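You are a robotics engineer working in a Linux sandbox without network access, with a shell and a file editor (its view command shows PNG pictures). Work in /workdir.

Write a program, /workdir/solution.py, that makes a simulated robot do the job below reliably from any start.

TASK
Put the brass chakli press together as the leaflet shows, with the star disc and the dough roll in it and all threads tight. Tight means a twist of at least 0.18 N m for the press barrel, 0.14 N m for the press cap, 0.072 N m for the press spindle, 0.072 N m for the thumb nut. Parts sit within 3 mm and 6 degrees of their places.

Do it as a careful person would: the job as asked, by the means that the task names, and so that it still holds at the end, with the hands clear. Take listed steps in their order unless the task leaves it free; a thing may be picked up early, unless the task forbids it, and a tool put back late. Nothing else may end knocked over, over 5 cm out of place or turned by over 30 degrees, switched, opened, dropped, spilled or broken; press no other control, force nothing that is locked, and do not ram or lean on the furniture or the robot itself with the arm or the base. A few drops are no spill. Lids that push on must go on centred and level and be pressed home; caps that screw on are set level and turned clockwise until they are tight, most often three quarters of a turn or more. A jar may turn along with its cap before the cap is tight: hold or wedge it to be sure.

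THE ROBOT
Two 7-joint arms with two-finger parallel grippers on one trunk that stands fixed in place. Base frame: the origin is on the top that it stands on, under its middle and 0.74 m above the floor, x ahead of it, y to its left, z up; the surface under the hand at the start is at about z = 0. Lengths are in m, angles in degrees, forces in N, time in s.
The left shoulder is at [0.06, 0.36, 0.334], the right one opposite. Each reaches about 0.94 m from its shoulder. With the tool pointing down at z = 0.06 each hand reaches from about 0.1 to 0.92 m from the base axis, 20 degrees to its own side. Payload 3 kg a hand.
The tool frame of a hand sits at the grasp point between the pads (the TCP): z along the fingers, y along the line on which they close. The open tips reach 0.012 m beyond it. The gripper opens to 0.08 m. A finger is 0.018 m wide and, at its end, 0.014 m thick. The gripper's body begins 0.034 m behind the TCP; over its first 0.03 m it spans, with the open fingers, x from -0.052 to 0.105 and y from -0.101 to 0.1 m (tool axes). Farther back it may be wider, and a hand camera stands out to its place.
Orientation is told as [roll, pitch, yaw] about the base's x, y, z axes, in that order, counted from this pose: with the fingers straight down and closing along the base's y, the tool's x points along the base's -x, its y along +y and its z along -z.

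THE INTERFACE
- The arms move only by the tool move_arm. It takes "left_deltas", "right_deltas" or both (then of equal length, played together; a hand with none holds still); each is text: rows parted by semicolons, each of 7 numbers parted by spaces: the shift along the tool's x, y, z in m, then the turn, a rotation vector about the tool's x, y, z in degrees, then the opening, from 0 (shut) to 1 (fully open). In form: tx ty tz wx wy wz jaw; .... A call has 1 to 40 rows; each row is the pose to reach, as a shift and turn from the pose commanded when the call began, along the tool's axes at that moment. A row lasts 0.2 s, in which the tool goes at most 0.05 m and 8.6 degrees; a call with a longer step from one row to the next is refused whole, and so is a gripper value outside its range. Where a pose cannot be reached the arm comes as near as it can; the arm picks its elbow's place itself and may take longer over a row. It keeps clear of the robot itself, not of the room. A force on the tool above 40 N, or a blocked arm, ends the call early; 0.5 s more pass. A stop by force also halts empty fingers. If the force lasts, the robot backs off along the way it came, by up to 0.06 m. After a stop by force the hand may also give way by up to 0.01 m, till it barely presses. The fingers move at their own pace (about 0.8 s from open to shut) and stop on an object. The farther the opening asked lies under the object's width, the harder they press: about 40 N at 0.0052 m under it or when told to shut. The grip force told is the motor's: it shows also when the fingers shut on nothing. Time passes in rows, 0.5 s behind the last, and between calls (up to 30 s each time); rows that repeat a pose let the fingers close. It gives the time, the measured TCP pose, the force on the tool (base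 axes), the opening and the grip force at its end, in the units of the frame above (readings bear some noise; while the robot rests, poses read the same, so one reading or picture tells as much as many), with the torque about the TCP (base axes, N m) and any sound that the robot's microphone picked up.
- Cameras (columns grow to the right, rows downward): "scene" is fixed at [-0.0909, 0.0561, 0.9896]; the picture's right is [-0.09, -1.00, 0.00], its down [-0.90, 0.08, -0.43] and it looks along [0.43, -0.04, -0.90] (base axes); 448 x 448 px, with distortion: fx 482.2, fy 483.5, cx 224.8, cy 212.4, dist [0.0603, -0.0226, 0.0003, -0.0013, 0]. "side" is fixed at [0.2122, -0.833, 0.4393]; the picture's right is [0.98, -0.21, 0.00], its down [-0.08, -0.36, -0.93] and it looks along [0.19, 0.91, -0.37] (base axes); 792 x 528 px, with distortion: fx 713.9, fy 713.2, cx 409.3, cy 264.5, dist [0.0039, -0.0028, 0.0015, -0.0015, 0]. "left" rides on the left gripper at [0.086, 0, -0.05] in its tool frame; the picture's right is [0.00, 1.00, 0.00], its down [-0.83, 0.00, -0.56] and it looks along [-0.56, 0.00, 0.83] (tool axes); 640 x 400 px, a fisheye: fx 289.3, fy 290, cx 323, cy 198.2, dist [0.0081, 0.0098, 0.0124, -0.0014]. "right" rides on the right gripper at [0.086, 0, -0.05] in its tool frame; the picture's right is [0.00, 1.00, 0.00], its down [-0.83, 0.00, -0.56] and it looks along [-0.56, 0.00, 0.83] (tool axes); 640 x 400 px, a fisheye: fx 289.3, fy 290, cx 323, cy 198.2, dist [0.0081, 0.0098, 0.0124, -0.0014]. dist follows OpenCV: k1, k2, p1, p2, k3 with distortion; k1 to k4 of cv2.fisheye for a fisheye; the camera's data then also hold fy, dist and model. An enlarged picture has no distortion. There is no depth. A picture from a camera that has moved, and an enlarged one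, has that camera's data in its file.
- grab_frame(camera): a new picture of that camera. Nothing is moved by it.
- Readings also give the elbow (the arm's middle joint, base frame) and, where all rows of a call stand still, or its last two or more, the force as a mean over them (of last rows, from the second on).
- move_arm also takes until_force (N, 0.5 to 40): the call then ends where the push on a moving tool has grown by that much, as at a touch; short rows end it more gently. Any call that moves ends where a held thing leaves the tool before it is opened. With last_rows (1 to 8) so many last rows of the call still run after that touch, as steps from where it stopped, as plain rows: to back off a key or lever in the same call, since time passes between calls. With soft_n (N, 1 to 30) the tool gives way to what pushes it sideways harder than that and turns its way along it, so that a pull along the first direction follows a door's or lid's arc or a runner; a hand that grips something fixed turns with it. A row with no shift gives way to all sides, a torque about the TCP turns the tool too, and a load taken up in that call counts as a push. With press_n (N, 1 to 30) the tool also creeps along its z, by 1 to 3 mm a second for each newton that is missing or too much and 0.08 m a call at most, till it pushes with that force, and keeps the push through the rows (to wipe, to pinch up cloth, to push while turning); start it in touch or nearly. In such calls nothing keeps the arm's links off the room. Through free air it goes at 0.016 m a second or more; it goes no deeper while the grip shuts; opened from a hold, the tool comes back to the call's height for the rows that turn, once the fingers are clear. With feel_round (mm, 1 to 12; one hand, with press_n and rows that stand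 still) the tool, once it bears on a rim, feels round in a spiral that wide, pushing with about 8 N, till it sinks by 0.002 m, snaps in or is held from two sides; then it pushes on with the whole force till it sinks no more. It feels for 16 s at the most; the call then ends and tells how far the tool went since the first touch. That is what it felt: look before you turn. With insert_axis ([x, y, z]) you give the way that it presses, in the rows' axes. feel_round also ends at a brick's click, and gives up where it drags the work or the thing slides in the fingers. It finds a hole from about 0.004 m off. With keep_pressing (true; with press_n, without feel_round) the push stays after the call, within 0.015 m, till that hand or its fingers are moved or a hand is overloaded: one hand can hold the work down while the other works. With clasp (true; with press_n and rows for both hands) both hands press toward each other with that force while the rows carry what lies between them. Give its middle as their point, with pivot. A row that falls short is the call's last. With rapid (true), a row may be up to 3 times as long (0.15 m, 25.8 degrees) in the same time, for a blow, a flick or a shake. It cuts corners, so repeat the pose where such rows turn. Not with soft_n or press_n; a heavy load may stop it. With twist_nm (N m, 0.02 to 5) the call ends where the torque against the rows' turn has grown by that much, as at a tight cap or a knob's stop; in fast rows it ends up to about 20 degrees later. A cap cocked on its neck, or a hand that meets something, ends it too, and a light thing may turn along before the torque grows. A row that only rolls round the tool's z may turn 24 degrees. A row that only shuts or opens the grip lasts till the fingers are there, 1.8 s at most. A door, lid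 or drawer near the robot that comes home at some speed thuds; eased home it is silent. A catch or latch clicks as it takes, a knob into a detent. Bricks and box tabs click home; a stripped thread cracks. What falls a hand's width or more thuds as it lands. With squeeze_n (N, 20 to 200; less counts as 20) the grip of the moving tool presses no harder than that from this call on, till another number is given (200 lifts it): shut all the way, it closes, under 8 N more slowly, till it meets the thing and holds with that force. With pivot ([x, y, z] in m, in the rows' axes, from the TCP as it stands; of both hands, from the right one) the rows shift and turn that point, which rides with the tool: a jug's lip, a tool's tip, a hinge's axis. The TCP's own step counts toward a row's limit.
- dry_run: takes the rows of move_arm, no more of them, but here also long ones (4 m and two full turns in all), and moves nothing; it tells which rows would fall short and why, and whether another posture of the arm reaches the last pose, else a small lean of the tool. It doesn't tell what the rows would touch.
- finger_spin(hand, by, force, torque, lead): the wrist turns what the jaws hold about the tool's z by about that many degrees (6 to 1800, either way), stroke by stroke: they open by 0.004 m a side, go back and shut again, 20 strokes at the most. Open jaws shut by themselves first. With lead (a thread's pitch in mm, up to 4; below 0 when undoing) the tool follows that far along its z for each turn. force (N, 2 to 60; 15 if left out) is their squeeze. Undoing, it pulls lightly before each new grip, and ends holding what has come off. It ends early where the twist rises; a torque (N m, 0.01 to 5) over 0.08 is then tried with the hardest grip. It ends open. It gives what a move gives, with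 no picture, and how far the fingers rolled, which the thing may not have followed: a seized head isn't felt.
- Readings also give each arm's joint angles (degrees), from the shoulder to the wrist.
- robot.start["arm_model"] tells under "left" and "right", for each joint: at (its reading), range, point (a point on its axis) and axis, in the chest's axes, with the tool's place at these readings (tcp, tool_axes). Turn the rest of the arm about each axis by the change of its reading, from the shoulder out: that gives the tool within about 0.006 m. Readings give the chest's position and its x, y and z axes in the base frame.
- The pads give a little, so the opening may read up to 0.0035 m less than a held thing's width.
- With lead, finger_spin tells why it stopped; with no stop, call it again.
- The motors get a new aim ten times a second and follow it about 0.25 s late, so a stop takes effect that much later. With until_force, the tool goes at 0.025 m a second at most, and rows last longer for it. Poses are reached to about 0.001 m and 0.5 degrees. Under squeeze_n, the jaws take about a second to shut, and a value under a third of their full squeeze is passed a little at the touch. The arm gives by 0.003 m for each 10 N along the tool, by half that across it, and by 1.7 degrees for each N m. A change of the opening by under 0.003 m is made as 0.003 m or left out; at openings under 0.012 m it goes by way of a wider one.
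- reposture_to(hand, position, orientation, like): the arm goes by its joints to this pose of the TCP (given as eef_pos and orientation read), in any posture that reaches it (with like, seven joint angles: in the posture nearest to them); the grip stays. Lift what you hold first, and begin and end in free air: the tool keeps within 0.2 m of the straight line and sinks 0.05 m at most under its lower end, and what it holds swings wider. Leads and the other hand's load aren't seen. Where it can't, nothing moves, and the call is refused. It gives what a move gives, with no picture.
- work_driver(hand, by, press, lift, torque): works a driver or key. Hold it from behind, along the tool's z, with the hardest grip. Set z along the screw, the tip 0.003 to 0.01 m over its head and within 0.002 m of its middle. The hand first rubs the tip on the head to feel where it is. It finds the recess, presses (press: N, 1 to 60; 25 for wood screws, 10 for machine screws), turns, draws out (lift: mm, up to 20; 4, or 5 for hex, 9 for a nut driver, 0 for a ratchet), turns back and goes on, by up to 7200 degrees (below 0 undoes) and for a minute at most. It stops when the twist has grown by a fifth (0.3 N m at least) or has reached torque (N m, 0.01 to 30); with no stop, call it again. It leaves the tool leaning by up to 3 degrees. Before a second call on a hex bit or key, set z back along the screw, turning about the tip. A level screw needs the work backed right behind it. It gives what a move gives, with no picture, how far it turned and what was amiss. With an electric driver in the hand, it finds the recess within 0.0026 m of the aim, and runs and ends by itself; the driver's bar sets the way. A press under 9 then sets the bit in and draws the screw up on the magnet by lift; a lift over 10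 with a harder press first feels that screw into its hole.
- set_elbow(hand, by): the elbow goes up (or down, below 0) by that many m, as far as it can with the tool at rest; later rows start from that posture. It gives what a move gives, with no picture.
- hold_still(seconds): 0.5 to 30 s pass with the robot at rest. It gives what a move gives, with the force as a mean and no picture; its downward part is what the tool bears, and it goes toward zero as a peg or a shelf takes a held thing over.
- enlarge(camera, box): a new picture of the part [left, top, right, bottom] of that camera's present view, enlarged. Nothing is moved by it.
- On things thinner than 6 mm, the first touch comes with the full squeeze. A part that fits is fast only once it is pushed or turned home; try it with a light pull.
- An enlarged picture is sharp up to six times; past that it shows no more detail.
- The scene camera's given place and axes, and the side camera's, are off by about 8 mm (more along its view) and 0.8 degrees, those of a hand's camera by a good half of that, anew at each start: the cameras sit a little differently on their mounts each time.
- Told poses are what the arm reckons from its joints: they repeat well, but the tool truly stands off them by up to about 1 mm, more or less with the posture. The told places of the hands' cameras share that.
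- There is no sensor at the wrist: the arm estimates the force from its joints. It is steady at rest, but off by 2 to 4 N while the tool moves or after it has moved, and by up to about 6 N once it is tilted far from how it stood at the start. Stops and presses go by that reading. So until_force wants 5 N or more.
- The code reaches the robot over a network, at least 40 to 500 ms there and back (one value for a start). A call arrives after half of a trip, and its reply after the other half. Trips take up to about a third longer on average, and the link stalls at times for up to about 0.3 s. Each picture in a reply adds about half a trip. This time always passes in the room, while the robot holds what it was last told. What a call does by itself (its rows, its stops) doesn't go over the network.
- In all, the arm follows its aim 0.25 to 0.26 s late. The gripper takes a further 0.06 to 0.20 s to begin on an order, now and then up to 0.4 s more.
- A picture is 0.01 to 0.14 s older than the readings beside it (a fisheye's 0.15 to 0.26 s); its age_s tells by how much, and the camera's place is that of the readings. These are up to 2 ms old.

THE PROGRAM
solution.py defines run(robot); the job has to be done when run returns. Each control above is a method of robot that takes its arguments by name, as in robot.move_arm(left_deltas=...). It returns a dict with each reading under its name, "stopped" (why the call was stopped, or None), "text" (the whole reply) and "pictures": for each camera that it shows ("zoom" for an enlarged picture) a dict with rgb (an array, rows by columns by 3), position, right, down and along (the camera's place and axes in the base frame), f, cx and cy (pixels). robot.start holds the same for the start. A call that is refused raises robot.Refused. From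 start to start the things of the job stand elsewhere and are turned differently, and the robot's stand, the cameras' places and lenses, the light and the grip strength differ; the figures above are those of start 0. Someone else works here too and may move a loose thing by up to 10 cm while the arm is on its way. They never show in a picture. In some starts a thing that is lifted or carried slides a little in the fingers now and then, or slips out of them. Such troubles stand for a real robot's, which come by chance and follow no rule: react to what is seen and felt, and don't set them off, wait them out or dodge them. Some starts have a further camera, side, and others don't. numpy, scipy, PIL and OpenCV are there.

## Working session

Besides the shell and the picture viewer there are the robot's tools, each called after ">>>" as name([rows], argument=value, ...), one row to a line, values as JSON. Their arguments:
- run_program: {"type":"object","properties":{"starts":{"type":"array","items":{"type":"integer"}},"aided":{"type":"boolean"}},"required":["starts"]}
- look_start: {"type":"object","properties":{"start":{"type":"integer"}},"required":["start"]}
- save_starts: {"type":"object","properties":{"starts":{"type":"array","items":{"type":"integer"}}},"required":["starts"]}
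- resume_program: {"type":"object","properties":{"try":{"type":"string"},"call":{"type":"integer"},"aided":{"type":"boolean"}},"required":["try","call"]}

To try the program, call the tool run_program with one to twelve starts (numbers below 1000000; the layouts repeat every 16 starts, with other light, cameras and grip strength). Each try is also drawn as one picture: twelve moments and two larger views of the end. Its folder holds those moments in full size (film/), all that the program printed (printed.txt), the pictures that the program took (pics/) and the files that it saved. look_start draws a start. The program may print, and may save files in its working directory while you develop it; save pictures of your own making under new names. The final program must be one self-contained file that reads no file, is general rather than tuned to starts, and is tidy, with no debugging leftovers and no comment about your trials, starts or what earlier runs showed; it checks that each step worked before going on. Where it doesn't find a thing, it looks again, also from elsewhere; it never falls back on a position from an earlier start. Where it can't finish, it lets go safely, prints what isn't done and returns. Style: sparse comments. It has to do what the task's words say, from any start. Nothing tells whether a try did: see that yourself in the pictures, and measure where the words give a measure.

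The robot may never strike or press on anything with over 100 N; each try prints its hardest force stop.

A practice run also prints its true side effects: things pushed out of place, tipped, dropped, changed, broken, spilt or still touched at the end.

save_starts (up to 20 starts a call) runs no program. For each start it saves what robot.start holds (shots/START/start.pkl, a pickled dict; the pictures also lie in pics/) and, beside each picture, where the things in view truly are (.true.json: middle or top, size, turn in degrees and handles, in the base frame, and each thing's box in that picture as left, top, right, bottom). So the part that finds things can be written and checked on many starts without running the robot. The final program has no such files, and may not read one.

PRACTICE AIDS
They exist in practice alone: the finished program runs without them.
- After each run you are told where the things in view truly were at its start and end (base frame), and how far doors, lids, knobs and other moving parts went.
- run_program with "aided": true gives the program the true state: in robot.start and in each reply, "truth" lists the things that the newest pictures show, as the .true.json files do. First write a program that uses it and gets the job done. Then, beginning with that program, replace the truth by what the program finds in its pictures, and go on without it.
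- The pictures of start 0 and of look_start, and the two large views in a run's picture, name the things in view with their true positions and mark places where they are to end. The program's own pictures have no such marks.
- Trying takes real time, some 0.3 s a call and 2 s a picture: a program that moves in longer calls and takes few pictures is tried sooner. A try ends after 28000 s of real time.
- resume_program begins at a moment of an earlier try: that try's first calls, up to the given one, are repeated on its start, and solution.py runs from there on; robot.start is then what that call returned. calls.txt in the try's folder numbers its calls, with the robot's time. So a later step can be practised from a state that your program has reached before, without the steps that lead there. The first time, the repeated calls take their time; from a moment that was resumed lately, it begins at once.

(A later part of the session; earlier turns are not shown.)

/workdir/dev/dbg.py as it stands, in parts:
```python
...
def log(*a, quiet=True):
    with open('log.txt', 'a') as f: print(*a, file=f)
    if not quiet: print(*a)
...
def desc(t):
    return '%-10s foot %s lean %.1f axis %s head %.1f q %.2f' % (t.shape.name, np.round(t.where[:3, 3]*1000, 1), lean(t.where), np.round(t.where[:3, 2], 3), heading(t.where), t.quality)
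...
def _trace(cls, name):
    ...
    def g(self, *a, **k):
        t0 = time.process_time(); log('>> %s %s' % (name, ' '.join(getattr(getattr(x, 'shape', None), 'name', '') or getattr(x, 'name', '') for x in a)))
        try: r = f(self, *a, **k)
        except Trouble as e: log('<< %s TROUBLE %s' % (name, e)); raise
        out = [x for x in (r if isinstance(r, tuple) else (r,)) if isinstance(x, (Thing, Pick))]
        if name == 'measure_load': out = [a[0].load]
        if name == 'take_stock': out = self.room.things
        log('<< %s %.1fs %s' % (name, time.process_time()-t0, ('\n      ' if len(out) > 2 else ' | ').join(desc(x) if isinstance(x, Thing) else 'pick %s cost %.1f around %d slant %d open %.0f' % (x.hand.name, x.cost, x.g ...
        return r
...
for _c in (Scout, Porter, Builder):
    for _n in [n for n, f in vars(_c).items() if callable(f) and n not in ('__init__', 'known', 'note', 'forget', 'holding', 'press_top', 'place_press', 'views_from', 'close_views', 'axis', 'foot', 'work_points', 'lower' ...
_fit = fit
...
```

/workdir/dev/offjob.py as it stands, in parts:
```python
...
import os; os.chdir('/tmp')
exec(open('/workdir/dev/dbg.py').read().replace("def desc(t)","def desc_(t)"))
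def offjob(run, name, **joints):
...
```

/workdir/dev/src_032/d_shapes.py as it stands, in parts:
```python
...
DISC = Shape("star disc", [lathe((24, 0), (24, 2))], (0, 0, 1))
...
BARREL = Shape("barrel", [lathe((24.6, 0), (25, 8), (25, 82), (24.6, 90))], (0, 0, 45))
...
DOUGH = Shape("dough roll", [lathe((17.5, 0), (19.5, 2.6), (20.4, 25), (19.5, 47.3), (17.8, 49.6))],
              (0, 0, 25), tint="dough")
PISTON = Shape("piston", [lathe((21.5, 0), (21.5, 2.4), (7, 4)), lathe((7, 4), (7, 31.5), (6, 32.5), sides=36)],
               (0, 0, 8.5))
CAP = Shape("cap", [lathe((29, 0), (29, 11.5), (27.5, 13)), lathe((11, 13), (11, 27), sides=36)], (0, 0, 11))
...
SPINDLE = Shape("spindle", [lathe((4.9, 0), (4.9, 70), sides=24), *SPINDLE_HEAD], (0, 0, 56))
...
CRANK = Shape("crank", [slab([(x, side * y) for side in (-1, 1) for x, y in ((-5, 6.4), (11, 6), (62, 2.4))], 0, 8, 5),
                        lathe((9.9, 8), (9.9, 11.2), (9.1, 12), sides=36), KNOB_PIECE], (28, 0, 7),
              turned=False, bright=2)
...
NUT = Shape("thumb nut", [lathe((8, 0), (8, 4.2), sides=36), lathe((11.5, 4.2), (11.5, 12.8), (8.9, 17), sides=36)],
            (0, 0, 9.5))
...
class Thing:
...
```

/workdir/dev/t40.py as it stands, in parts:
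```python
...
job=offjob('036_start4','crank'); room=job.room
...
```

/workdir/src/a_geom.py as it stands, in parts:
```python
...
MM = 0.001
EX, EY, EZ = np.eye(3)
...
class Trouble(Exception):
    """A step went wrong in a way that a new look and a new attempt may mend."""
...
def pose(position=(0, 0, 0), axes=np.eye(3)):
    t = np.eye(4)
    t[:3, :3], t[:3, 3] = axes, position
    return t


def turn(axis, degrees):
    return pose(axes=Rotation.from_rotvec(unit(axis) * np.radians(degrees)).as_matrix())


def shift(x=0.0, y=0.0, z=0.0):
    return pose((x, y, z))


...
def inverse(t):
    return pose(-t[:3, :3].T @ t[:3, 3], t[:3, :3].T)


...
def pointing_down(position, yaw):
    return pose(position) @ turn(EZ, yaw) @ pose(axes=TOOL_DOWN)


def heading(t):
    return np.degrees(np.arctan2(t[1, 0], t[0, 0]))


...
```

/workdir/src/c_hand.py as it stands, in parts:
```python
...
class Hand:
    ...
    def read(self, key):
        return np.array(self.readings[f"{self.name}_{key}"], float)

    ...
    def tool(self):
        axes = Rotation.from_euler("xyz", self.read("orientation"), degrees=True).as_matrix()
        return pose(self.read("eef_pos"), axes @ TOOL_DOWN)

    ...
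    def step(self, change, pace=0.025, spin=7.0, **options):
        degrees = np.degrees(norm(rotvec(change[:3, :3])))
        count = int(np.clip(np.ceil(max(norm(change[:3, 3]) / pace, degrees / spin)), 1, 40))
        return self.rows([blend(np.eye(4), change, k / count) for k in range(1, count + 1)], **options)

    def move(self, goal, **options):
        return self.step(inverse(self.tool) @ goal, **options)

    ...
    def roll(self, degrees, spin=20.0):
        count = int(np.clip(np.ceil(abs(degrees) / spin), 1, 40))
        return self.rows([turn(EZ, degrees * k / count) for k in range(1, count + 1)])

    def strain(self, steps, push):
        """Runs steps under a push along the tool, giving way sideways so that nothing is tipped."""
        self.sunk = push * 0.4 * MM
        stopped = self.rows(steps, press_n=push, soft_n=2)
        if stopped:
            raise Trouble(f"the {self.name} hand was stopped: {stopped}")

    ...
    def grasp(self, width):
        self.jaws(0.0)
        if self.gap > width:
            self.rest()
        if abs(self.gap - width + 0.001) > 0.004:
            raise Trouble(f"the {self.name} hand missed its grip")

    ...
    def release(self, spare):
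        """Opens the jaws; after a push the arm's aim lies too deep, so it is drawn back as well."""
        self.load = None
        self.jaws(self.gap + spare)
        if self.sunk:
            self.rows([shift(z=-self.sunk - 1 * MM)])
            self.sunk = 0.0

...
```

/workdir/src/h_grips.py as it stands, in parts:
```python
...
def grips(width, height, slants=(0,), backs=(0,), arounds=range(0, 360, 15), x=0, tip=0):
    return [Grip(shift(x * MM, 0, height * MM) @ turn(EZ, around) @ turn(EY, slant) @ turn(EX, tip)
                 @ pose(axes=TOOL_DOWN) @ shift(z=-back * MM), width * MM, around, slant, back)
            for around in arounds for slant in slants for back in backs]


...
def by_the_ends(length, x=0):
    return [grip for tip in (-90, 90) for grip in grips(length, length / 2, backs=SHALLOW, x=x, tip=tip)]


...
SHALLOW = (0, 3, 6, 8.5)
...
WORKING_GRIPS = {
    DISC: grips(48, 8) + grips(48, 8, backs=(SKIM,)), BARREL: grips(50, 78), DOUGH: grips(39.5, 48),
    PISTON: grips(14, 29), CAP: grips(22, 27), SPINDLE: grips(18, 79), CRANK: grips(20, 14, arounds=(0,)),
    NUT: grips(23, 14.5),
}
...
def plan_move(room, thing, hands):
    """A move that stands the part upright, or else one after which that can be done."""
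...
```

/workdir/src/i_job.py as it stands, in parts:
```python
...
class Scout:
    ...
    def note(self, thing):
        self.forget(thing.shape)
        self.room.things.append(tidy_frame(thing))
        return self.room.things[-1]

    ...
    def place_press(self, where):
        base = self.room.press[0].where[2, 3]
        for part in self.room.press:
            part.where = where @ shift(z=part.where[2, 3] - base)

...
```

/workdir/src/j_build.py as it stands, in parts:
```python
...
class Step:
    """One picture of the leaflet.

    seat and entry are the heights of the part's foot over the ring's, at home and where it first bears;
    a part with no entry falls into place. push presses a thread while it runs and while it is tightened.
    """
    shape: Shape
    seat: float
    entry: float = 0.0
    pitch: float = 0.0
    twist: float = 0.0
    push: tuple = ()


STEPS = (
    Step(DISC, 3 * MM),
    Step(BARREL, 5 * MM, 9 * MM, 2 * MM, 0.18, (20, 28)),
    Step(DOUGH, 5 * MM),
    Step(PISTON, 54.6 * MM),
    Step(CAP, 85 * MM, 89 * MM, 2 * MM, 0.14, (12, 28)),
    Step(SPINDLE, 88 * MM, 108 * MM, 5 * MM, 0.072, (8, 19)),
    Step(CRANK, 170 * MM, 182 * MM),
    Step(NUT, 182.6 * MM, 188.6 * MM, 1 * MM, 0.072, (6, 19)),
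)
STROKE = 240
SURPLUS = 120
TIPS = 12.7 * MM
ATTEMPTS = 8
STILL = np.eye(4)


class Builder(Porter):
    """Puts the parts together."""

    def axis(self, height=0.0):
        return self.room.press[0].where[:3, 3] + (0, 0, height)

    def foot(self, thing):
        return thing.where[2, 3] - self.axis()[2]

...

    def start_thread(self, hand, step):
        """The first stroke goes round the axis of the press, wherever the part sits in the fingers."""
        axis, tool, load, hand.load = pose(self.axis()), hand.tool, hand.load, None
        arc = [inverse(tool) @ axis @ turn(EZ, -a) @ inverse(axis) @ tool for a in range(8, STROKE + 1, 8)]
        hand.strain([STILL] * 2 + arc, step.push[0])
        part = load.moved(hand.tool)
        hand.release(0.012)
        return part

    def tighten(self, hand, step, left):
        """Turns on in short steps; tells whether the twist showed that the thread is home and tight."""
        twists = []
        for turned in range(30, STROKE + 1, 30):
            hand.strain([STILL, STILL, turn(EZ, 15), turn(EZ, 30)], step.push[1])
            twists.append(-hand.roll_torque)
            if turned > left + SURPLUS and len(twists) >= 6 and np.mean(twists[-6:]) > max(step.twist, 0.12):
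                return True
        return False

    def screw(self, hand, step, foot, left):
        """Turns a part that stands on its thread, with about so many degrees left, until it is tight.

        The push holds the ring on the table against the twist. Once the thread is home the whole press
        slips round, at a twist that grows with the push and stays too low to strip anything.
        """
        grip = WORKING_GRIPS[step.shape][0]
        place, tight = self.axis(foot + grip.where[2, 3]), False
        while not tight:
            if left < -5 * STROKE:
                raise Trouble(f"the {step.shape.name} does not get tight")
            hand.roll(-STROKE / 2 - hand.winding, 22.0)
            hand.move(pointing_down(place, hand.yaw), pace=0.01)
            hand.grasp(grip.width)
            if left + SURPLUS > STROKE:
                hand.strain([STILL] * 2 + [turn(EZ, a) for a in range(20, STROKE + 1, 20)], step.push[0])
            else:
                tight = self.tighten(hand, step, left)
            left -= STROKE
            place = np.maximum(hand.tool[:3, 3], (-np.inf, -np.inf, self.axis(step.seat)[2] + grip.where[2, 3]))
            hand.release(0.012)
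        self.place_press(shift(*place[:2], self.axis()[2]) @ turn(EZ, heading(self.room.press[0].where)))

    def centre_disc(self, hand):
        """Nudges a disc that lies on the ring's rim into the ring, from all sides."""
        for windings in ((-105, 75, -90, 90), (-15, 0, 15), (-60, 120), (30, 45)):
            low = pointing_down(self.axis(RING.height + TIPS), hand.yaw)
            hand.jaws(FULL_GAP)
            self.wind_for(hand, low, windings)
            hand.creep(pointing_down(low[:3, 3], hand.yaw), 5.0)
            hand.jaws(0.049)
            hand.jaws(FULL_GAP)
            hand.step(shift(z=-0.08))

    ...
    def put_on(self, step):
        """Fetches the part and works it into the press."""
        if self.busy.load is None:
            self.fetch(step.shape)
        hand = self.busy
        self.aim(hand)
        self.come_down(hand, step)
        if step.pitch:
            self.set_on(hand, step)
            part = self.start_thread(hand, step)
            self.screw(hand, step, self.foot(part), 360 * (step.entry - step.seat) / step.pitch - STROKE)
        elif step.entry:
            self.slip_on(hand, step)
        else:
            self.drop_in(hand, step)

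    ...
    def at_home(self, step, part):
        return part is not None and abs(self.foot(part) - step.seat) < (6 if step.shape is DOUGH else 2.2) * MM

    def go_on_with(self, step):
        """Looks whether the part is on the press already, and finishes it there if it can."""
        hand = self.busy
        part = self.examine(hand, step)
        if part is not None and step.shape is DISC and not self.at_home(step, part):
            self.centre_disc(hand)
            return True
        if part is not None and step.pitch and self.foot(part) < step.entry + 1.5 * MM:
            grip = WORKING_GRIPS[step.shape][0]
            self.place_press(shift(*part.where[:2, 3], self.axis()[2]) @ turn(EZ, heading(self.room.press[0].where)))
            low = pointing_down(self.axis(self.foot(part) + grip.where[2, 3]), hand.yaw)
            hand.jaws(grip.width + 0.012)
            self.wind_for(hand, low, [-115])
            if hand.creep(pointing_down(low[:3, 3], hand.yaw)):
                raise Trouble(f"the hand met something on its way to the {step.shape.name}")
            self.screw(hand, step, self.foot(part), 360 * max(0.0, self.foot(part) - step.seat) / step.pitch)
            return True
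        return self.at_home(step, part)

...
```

View /workdir/dev/v.png

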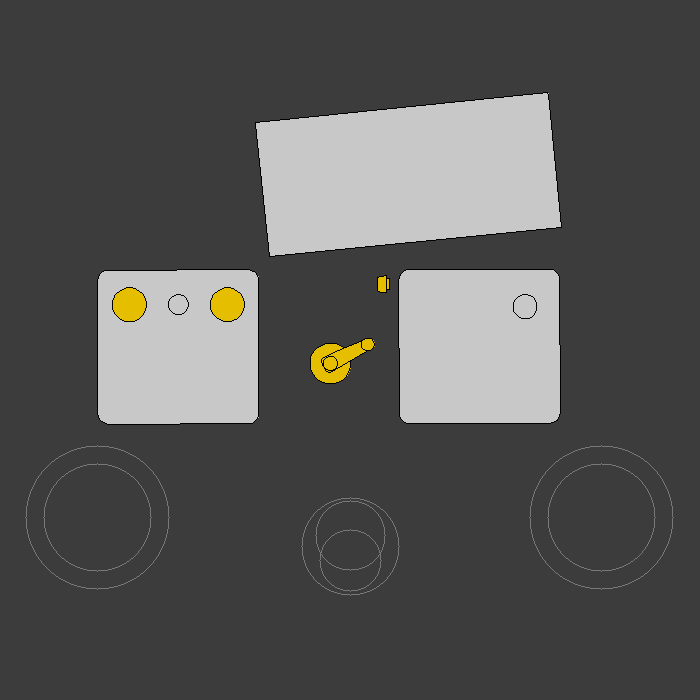

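```bash
cd /workdir && cp -r src dev/src_047 && cat dev/ed.py && cat > /tmp/e1.py <<'E'
exec(open('/workdir/dev/ed.py').read())
J='/workdir/src/j_build.py'; s=open(J).read()
def rep(a,b):
    global s
    assert s.count(a)==1,(a,s.count(a)); s=s.replace(a,b)
def between(a,b,new):
    global s
    i=s.index(a); j=s.index(b,i); s=s[:i]+new+s[j:]
between('    seat and entry are','STROKE = 240','''    seat and entry are the heights of the part's foot over the ring's, at home and where it first bears;
    a part with no entry falls into place. push presses a thread while it runs and while it is tightened,
    which is done with the hand deeper on the part where the fingers alone would slide.
    """
    shape: Shape
    seat: float
    entry: float = 0.0
    pitch: float = 0.0
    push: tuple = ()
    deeper: float = 0.0


STEPS = (
    Step(DISC, 3 * MM),
    Step(BARREL, 5 * MM, 9 * MM, 2 * MM, (14, 23), 21.5 * MM),
    Step(DOUGH, 5 * MM),
    Step(PISTON, 54.6 * MM),
    Step(CAP, 85 * MM, 89 * MM, 2 * MM, (12, 24)),
    Step(SPINDLE, 88 * MM, 108 * MM, 5 * MM, (8, 18)),
    Step(CRANK, 170 * MM, 182 * MM),
    Step(NUT, 182.6 * MM, 188.6 * MM, 1 * MM, (6, 18)),
)
''')
rep("SURPLUS = 120\n","NEARLY_HOME = 50\n")
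rep('''STILL = np.eye(4)

''','''STILL = np.eye(4)


def clockwise(degrees):
    """Rows that wait for a push to build up and then roll the tool."""
    return [STILL] * 2 + [turn(EZ, a) for a in np.linspace(0, degrees, int(np.ceil(degrees / 20)) + 1)[1:]]

''')
between("    def start_thread(","    def centre_disc(",'''    def start_thread(self, hand, step):
        """The first stroke goes round the axis of the press, wherever the part sits in the fingers."""
        axis, tool, hand.load = pose(self.axis()), hand.tool, None
        arc = [inverse(tool) @ axis @ turn(EZ, -a) @ inverse(axis) @ tool for a in range(8, STROKE + 1, 8)]
        hand.strain([STILL] * 2 + arc, step.push[0])
        hand.release(0.012)

    def wind_back(self, hand):
        hand.roll(-STROKE / 2 - hand.winding, 22.0)

    def recentre(self, place):
        self.place_press(shift(*place[:2], self.axis()[2]) @ turn(EZ, heading(self.room.press[0].where)))

    @contextlib.contextmanager
    def fresh_hold(self, hand, step, rise):
        """Holds the part for one stroke, so much higher than it is held when it is home."""
        grip = WORKING_GRIPS[step.shape][0]
        self.wind_back(hand)
        hand.move(pointing_down(self.axis(step.seat + rise + grip.where[2, 3]), hand.yaw), pace=0.01)
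        hand.grasp(grip.width)
        yield
        self.recentre(hand.tool[:3, 3])
        hand.release(0.012)

    def feel_twist(self, hand, push):
        """One stroke in short steps; gives the mean twist that the wrist feels."""
        twists = []
        for _ in range(STROKE // 30):
            hand.strain(clockwise(30), push) if push else hand.roll(30, 15.0)
            twists.append(-hand.roll_torque)
        return np.mean(twists)

    def tighten(self, hand, step):
        """Turns on under a hard push till the wrist feels clearly more than its own friction.

        The push holds the ring on the table. Once the thread is home the whole press slips round, at about
        0.011 N m for each newton: well over the twist asked for, and too little to strip anything.
        """
        self.wind_back(hand)
        idle, twists = self.feel_twist(hand, 0), []
        while len(twists) < 2 or np.mean(twists[-2:]) < idle + 0.003 * step.push[1]:
            if len(twists) == 5:
                raise Trouble(f"the {step.shape.name} does not get tight")
            with self.fresh_hold(hand, step, -step.deeper):
                twists.append(self.feel_twist(hand, step.push[1]))

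    def screw(self, hand, step, left):
        """Screws home a part that stands on its thread with about so many degrees left."""
        while left > NEARLY_HOME + 20:
            degrees = min(STROKE, left - NEARLY_HOME)
            with self.fresh_hold(hand, step, step.pitch * left / 360):
                hand.strain(clockwise(degrees), step.push[0])
            left -= degrees
        if step.shape is SPINDLE:
            # It has to meet the piston without a push, or it sinks into the dough and lifts the cap.
            with self.fresh_hold(hand, step, step.pitch * left / 360):
                hand.roll(STROKE / 2)
                hand.strain(clockwise(STROKE / 2), 2)
        self.tighten(hand, step)

''')
rep('''            part = self.start_thread(hand, step)
            self.screw(hand, step, self.foot(part), 360 * (step.entry - step.seat) / step.pitch - STROKE)
''','''            self.start_thread(hand, step)
            self.screw(hand, step, 360 * (step.entry - step.seat) / step.pitch - STROKE)
''')
rep('''        return part is not None and abs(self.foot(part) - step.seat) < (6 if step.shape is DOUGH else 2.2) * MM
''','''        leeway = 6 if step.shape is DOUGH else 1.3 if step.pitch else 2.2
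        return part is not None and abs(self.foot(part) - step.seat) < leeway * MM
''')
rep("            self.place_press(shift(*part.where[:2, 3], self.axis()[2]) @ turn(EZ, heading(self.room.press[0].where)))\n","            self.recentre(part.where[:3, 3])\n")
rep('''            self.screw(hand, step, self.foot(part), 360 * max(0.0, self.foot(part) - step.seat) / step.pitch)
            return True
''','''            self.screw(hand, step, 360 * max(0.0, self.foot(part) - step.seat) / step.pitch)
            return True
        if part is not None and step.entry and not self.at_home(step, part):
            self.note(part)
''')
open(J,'w').write(s)
J='/workdir/src/h_grips.py'; s=open(J).read()
rep("grips(length, length / 2, backs=SHALLOW, x=x, tip=tip)","grips(length, length / 2, backs=(*SHALLOW, 11, 13), x=x, tip=tip)")
open(J,'w').write(s)
E
python3 /tmp/e1.py && python3 - <<'E'
s=open('/workdir/dev/dbg.py').read()
s=s.replace("'work_points', 'lower')","'work_points', 'lower', 'fresh_hold', 'wind_back', 'recentre')")
s=s.replace("        if name == 'measure_load'","        if name == 'feel_twist': log('TWIST P%d %.3f' % (a[1], r))\n        if name == 'measure_load'")
open('/workdir/dev/dbg.py','w').write(s)
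s=open('/workdir/dev/sum.sh').read().replace("TROUBLE\\|CHECKPOINT","TWIST\\|TROUBLE\\|CHECKPOINT"); open('/workdir/dev/sum.sh','w').write(s)
E
cat >> dev/t40.py <<'E'
import time; t0=time.time(); v,p,place,q=plan_move(room,nut,{h:0 for h in job.hands}); print(p.hand.name,p.grip.back,p.grip.around,desc(Thing(NUT,place)),time.time()-t0)
E
python3 dev/t40.py | tail -12
```

```text
def sub(f, a, b, n=1):
    f='/workdir/'+f; s=open(f).read(); assert a in s, (f,a); open(f,'w').write(s.replace(a,b,n))
def cut(f, a, b, new):
    f='/workdir/'+f; s=open(f).read(); i=s.index(a); j=s.index(b,i) if b else len(s); open(f,'w').write(s[:i]+new+s[j:])
leaflet    mid [549.9 -83.6   0.1] lean 0.0 axis [ 0. -0.  1.] head 5.8 q 0.54 {<__main__.Hand object at 0x7f8a3b83f4d0>: np.float64(1.281622220016103), <__main__.Hand object at 0x7f8a54c68a50>: np.float64(0.09236381278561884)}
right clear 0 settable 0 reach 0 []
shift clear 6 settable 6 reach 8 [0]
right 0 90 21
right 0 90 20
right 0 105 22
1116
all 3 0.003432940481210977
noboard 10 0.006999999999999988
nopress 5 0.003432940481210977
noleaf 32 0.004188092676398437
right 13 90 thumb nut  mid [ 370.  -120.    19.7] lean 87.9 axis [-0.876  0.48   0.037] head -28.7 q 0.00 3.5383965969085693
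```

```bash
cd /workdir && ls && wc -l src/*.py && cat src/j_build.py
```

```text
__pycache__
dev
pics
runs
shots
solution.py
src
start0
    99 src/a_geom.py
   107 src/b_arm.py
   210 src/c_hand.py
   136 src/d_shapes.py
   276 src/e_vision.py
   186 src/f_find.py
   211 src/g_motion.py
   256 src/h_grips.py
   312 src/i_job.py
   353 src/j_build.py
  2146 total


# ---------------------------------------------------------------- building the press

@dataclass
class Step:
    """One picture of the leaflet.

    seat and entry are the heights of the part's foot over the ring's, at home and where it first bears;
    a part with no entry falls into place. push presses a thread while it runs and while it is tightened,
    which is done with the hand deeper on the part where the fingers alone would slide.
    """
    shape: Shape
    seat: float
    entry: float = 0.0
    pitch: float = 0.0
    push: tuple = ()
    deeper: float = 0.0


STEPS = (
    Step(DISC, 3 * MM),
    Step(BARREL, 5 * MM, 9 * MM, 2 * MM, (14, 23), 21.5 * MM),
    Step(DOUGH, 5 * MM),
    Step(PISTON, 54.6 * MM),
    Step(CAP, 85 * MM, 89 * MM, 2 * MM, (12, 24)),
    Step(SPINDLE, 88 * MM, 108 * MM, 5 * MM, (8, 18)),
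    Step(CRANK, 170 * MM, 182 * MM),
    Step(NUT, 182.6 * MM, 188.6 * MM, 1 * MM, (6, 18)),
)
STROKE = 240
NEARLY_HOME = 50
TIPS = 12.7 * MM
ATTEMPTS = 8
STILL = np.eye(4)


def clockwise(degrees):
    """Rows that wait for a push to build up and then roll the tool."""
    return [STILL] * 2 + [turn(EZ, a) for a in np.linspace(0, degrees, int(np.ceil(degrees / 20)) + 1)[1:]]


class Builder(Porter):
    """Puts the parts together."""

    def axis(self, height=0.0):
        return self.room.press[0].where[:3, 3] + (0, 0, height)

    def foot(self, thing):
        return thing.where[2, 3] - self.axis()[2]

    def holding(self, hand, height, yaw):
        """The tool pose that holds the load upright on the axis of the press."""
        local = inverse(hand.load.where)
        return pose(self.axis(height)) @ turn(EZ, yaw - heading(local @ pose(axes=TOOL_DOWN))) @ local

    def lower(self, hand, height, force=6.0):
        return hand.creep(self.holding(hand, height, hand.yaw), force)

    def work_points(self, hand):
        press = self.press_top()
        return np.vstack([press.points[press.points[:, 2] > press.top - 0.04], hand.held.points])[::5]

    def aim(self, hand):
        """Brings the load over the press and measures both."""
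        load = hand.load
        depth = load.points[:, 2].max() - LENS[2, 3]
        radius = norm(load.shape.points[:, :2][load.shape.points[:, 2] < 0.02]).max() if load.shape.turned else 0.012
        rise = np.clip(depth * ((LENS[0, 3] + 0.033) / (LENS[0, 3] - radius) - 1), 0.04, 0.11)
        height = self.press_top().shape.height + rise
        postures = self.room.circle(hand, [self.holding(hand, height, yaw) for yaw in range(0, 360, 20)], 120)
        if postures is None:
            raise Trouble(f"the {hand.name} hand cannot get over the press")
        views = self.views_from(hand, postures, lambda: self.work_points(hand), 0.012)
        self.measure_load(hand, views)
        self.locate_press(views)

    def wind_for(self, hand, low, windings):
        """Rolls the wrist to the first of some windings at which the hand has room at a low pose."""
        tools = [low @ turn(EZ, winding - hand.winding) for winding in windings]
        near = self.room.tool_clearance(tools, hand.opening + 0.012, skip=[t.shape for t in self.room.press])
        if near.max() < 0.002:
            raise Trouble("there is no room for the hand over the press")
        self.room.travel(hand, hand.wound(windings[np.argmax(np.minimum(near, 0.01))]))

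    def come_down(self, hand, step):
        """Lowers the load to just over the press, and looks whether both are still as they were."""
        press = self.press_top()
        windings = [-115] if step.entry else sorted(range(-120, 121, 15), key=lambda w: abs(w - hand.winding))
        height = press.shape.height + 5 * MM
        self.wind_for(hand, self.holding(hand, step.entry or height, hand.yaw), windings)
        if self.lower(hand, height + 3 * MM, 8.0):
            raise Trouble(f"the {step.shape.name} met something over the press")
        hand.rest()
        view = self.room.look(hand, np.vstack([press.points[::5], hand.held.points[::5]]), 0.008)
        seen = fit(press, [view], FINE, (0.002, 0.05))
        if seen.quality < 0.25 or norm(seen.middle - press.middle) > 0.003:
            raise Trouble("the press is not where it was")
        self.measure_load(hand, [view])
        self.lower(hand, height - 2 * MM)

    def drop_in(self, hand, step):
        """Lets the part go with the fingertips just over the rim."""
        height = self.press_top().shape.height + TIPS - hand.load.where[2, 3]
        if self.lower(hand, height, 5.0) and self.foot(hand.held) > height + 4 * MM:
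            raise Trouble(f"the {step.shape.name} does not go in")
        hand.release(0.008)

    def set_on(self, hand, step):
        """Sets the part on the start of its thread, feeling round for it if it lands on the rim."""
        limit = step.entry + 2.2 * MM
        self.lower(hand, step.entry - 4 * MM)
        if self.foot(hand.held) > limit:
            hand.rest()
            self.measure_load(hand, [self.room.look(hand, hand.held.points[::5], 0.008)])
        if self.foot(hand.held) > limit:
            hand.rows([STILL] * 3, press_n=8, feel_round=3)
        if self.foot(hand.held) > limit:
            raise Trouble(f"the {step.shape.name} does not find its thread")

    def slip_on(self, hand, step):
        """Turns the crank under a light push till it finds the square, then rocks it home."""
        self.lower(hand, step.entry - 5 * MM, 5.0)
        for _ in range(9):
            if self.foot(hand.held) < step.entry - 3 * MM:
                break
            hand.strain([turn(EZ, a) for a in np.arange(0, 21, 2.5)], 5)
        else:
            raise Trouble("the crank does not find the square")
        for _ in range(5):
            before = self.foot(hand.held)
            hand.strain([turn(EZ, a) for a in (0, -1.5, -3, -4, -3, -1.5, 0, 1, 0, -1, -1)], 9)
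            if self.foot(hand.held) > before - 0.4 * MM:
                break
        hand.release(0.012)

    def start_thread(self, hand, step):
        """The first stroke goes round the axis of the press, wherever the part sits in the fingers."""
        axis, tool, hand.load = pose(self.axis()), hand.tool, None
        arc = [inverse(tool) @ axis @ turn(EZ, -a) @ inverse(axis) @ tool for a in range(8, STROKE + 1, 8)]
        hand.strain([STILL] * 2 + arc, step.push[0])
        hand.release(0.012)

    def wind_back(self, hand):
        hand.roll(-STROKE / 2 - hand.winding, 22.0)

    def recentre(self, place):
        self.place_press(shift(*place[:2], self.axis()[2]) @ turn(EZ, heading(self.room.press[0].where)))

    @contextlib.contextmanager
    def fresh_hold(self, hand, step, rise):
        """Holds the part for one stroke, so much higher than it is held when it is home."""
        grip = WORKING_GRIPS[step.shape][0]
        self.wind_back(hand)
        hand.move(pointing_down(self.axis(step.seat + rise + grip.where[2, 3]), hand.yaw), pace=0.01)
        hand.grasp(grip.width)
        yield
        self.recentre(hand.tool[:3, 3])
        hand.release(0.012)

    def feel_twist(self, hand, push):
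        """One stroke in short steps; gives the mean twist that the wrist feels."""
        twists = []
        for _ in range(STROKE // 30):
            hand.strain(clockwise(30), push) if push else hand.roll(30, 15.0)
            twists.append(-hand.roll_torque)
        return np.mean(twists)

    def tighten(self, hand, step):
        """Turns on under a hard push till the wrist feels clearly more than its own friction.

        The push holds the ring on the table. Once the thread is home the whole press slips round, at about
        0.011 N m for each newton: well over the twist asked for, and too little to strip anything.
        """
        self.wind_back(hand)
        idle, twists = self.feel_twist(hand, 0), []
        while len(twists) < 2 or np.mean(twists[-2:]) < idle + 0.003 * step.push[1]:
            if len(twists) == 5:
                raise Trouble(f"the {step.shape.name} does not get tight")
            with self.fresh_hold(hand, step, -step.deeper):
                twists.append(self.feel_twist(hand, step.push[1]))

    def screw(self, hand, step, left):
        """Screws home a part that stands on its thread with about so many degrees left."""
        while left > NEARLY_HOME + 20:
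            degrees = min(STROKE, left - NEARLY_HOME)
            with self.fresh_hold(hand, step, step.pitch * left / 360):
                hand.strain(clockwise(degrees), step.push[0])
            left -= degrees
        if step.shape is SPINDLE:
            # It has to meet the piston without a push, or it sinks into the dough and lifts the cap.
            with self.fresh_hold(hand, step, step.pitch * left / 360):
                hand.roll(STROKE / 2)
                hand.strain(clockwise(STROKE / 2), 2)
        self.tighten(hand, step)

    def centre_disc(self, hand):
        """Nudges a disc that lies on the ring's rim into the ring, from all sides."""
        for windings in ((-105, 75, -90, 90), (-15, 0, 15), (-60, 120), (30, 45)):
            low = pointing_down(self.axis(RING.height + TIPS), hand.yaw)
            hand.jaws(FULL_GAP)
            self.wind_for(hand, low, windings)
            hand.creep(pointing_down(low[:3, 3], hand.yaw), 5.0)
            hand.jaws(0.049)
            hand.jaws(FULL_GAP)
            hand.step(shift(z=-0.08))

    def examine(self, hand, step):
        """Looks at the press from above; gives the part if it stands square on it, at whatever height."""
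        shape, press = step.shape, self.press_top()
        part = self.note(Thing(shape, pose(self.axis(step.seat))))
        whole = Thing(stack([(press.shape, 0), (shape, step.seat)]), pose(self.axis()))
        views = self.close_views(hand, whole, 0.012 if shape.turned else 0.04)
        self.forget(shape)
        if shape is DISC:
            star = find_star(views, self.axis())
            return None if star is None else Thing(DISC, pose(star - (0, 0, DISC.height / 2)))
        if shape in (DOUGH, PISTON):
            heights = part.top + np.arange(-12, 12.1, 0.5) * MM
            rim, clarity = rim_height(views, self.axis(press.shape.height), 0.0195 if shape is DOUGH else 0.0065, heights)
            return Thing(shape, shift(z=rim - part.top) @ part.where, clarity) if clarity > 0.22 else None
        starts = [part.moved(shift(z=z)).spun(a) for z in np.arange(0, step.entry - step.seat + 1 * MM, 4 * MM)
                  for a in range(0, 360, 360 if shape.turned else 20)]
        part = best_fit(fit(t, views, CLOSING_IN[2:], (0.003, (0.05, 0.05, 10)), 0.15 * MM) for t in starts)
        return part if part.quality > 0.35 and norm((part.where[:3, 3] - self.axis())[:2]) < 0.005 else None

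    def put_on(self, step):
        """Fetches the part and works it into the press."""
        if self.busy.load is None:
            self.fetch(step.shape)
        hand = self.busy
        self.aim(hand)
        self.come_down(hand, step)
        if step.pitch:
            self.set_on(hand, step)
            self.start_thread(hand, step)
            self.screw(hand, step, 360 * (step.entry - step.seat) / step.pitch - STROKE)
        elif step.entry:
            self.slip_on(hand, step)
        else:
            self.drop_in(hand, step)

    def lift_off(self, hand):
        """Raises the load a little. If the press comes along, the load has caught its thread and is left there."""
        press, low = self.press_top(), hand.tool
        hand.move(shift(z=8 * MM) @ low, pace=0.004)
        hand.rest()
        view = self.room.look(hand, press.points[::5], 0.015)
        stayed, came = (fit(press.moved(shift(z=z)), [view], FINE[2:], (0.001, 1)).quality for z in (0, 7 * MM))
        if came > stayed:
            hand.creep(low)
            hand.load = None

    def back_off(self, hand):
        """Draws the hand back from whatever it is at; it keeps only what it carries."""
        if hand.load is not None and self.press_top().distance(hand.held.points).min() < 2 * MM:
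            self.lift_off(hand)
        if hand.load is None:
            hand.release(0.012)
        if hand.tool[2, 3] < 0.26:
            way = shift(z=0.06) @ hand.tool if hand.load else hand.tool @ shift(z=-0.06)
            hand.move(way, pace=0.015)

    def at_home(self, step, part):
        leeway = 6 if step.shape is DOUGH else 1.3 if step.pitch else 2.2
        return part is not None and abs(self.foot(part) - step.seat) < leeway * MM

    def go_on_with(self, step):
        """Looks whether the part is on the press already, and finishes it there if it can."""
        hand = self.busy
        part = self.examine(hand, step)
        if part is not None and step.shape is DISC and not self.at_home(step, part):
            self.centre_disc(hand)
            return True
        if part is not None and step.pitch and self.foot(part) < step.entry + 1.5 * MM:
            grip = WORKING_GRIPS[step.shape][0]
            self.recentre(part.where[:3, 3])
            low = pointing_down(self.axis(self.foot(part) + grip.where[2, 3]), hand.yaw)
            hand.jaws(grip.width + 0.012)
            self.wind_for(hand, low, [-115])
            if hand.creep(pointing_down(low[:3, 3], hand.yaw)):
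                raise Trouble(f"the hand met something on its way to the {step.shape.name}")
            self.screw(hand, step, 360 * max(0.0, self.foot(part) - step.seat) / step.pitch)
            return True
        if part is not None and step.entry and not self.at_home(step, part):
            self.note(part)
        return self.at_home(step, part)

    def recover(self, step):
        """Finds out afresh where things are; tells whether the part is now thought to be in place."""
        room, hand = self.room, self.busy
        self.back_off(hand)
        if hand.load is not None and hand.pick.rest is None and room.setbacks % 2:
            self.search_press(self.close_views(hand, self.press_top(), 0.12, 0.14))
            return False
        if hand.load is not None:
            self.put_away(hand)
        elif norm(hand.tool[:2, 3] - self.axis()[:2]) < 0.05 and self.go_on_with(step):
            return True
        views = self.survey(hand) + self.survey(hand.other)
        self.search_press(views)
        self.take_stock(views, LOOSE[LOOSE.index(step.shape):])
        return not any(t.shape is step.shape for t in room.things) and self.go_on_with(step)

    def complete(self, step):
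        """Does one step of the leaflet, and makes sure of it."""
        room = self.room
        for room.setbacks in range(ATTEMPTS):
            try:
                if not (room.setbacks and self.recover(step)):
                    self.put_on(step)
                self.back_off(self.busy)
                part = self.examine(self.busy, step)
                if not self.at_home(step, part):
                    raise Trouble(f"the {step.shape.name} is not in its place")
                room.press.append(Thing(step.shape, pose(self.axis(step.seat))))
                self.place_press(pose(self.axis()) @ turn(EZ, heading(part.where)))
                return
            except Trouble as trouble:
                print(f"Setback: {trouble}.")
        raise Trouble(f"the {step.shape.name} could not be fitted")

    def begin(self):
        for self.room.setbacks in range(ATTEMPTS):
            try:
                return self.get_to_know()
            except Trouble as trouble:
                print(f"Setback: {trouble}.")
        raise Trouble("the parts could not be found")

    def finish(self):
        """Puts down whatever is still held and takes both hands away."""
        for act in (self.back_off, self.put_away):
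            for hand in self.hands:
                with contextlib.suppress(Trouble):
                    if hand.load is not None or act == self.back_off:
                        act(hand)
        for hand in (self.busy, self.busy.other):
            with contextlib.suppress(Trouble):
                self.room.drive(hand, PARKED)


def run(robot):
    builder, done = Builder(robot), 0
    try:
        builder.begin()
        for step in STEPS:
            builder.complete(step)
            done += 1
        print("The press is together and its threads are tight.")
    except Trouble as trouble:
        print(f"Stopped, as {trouble}. Not done: {', '.join(step.shape.name for step in STEPS[done:])}.")
    builder.finish()
```

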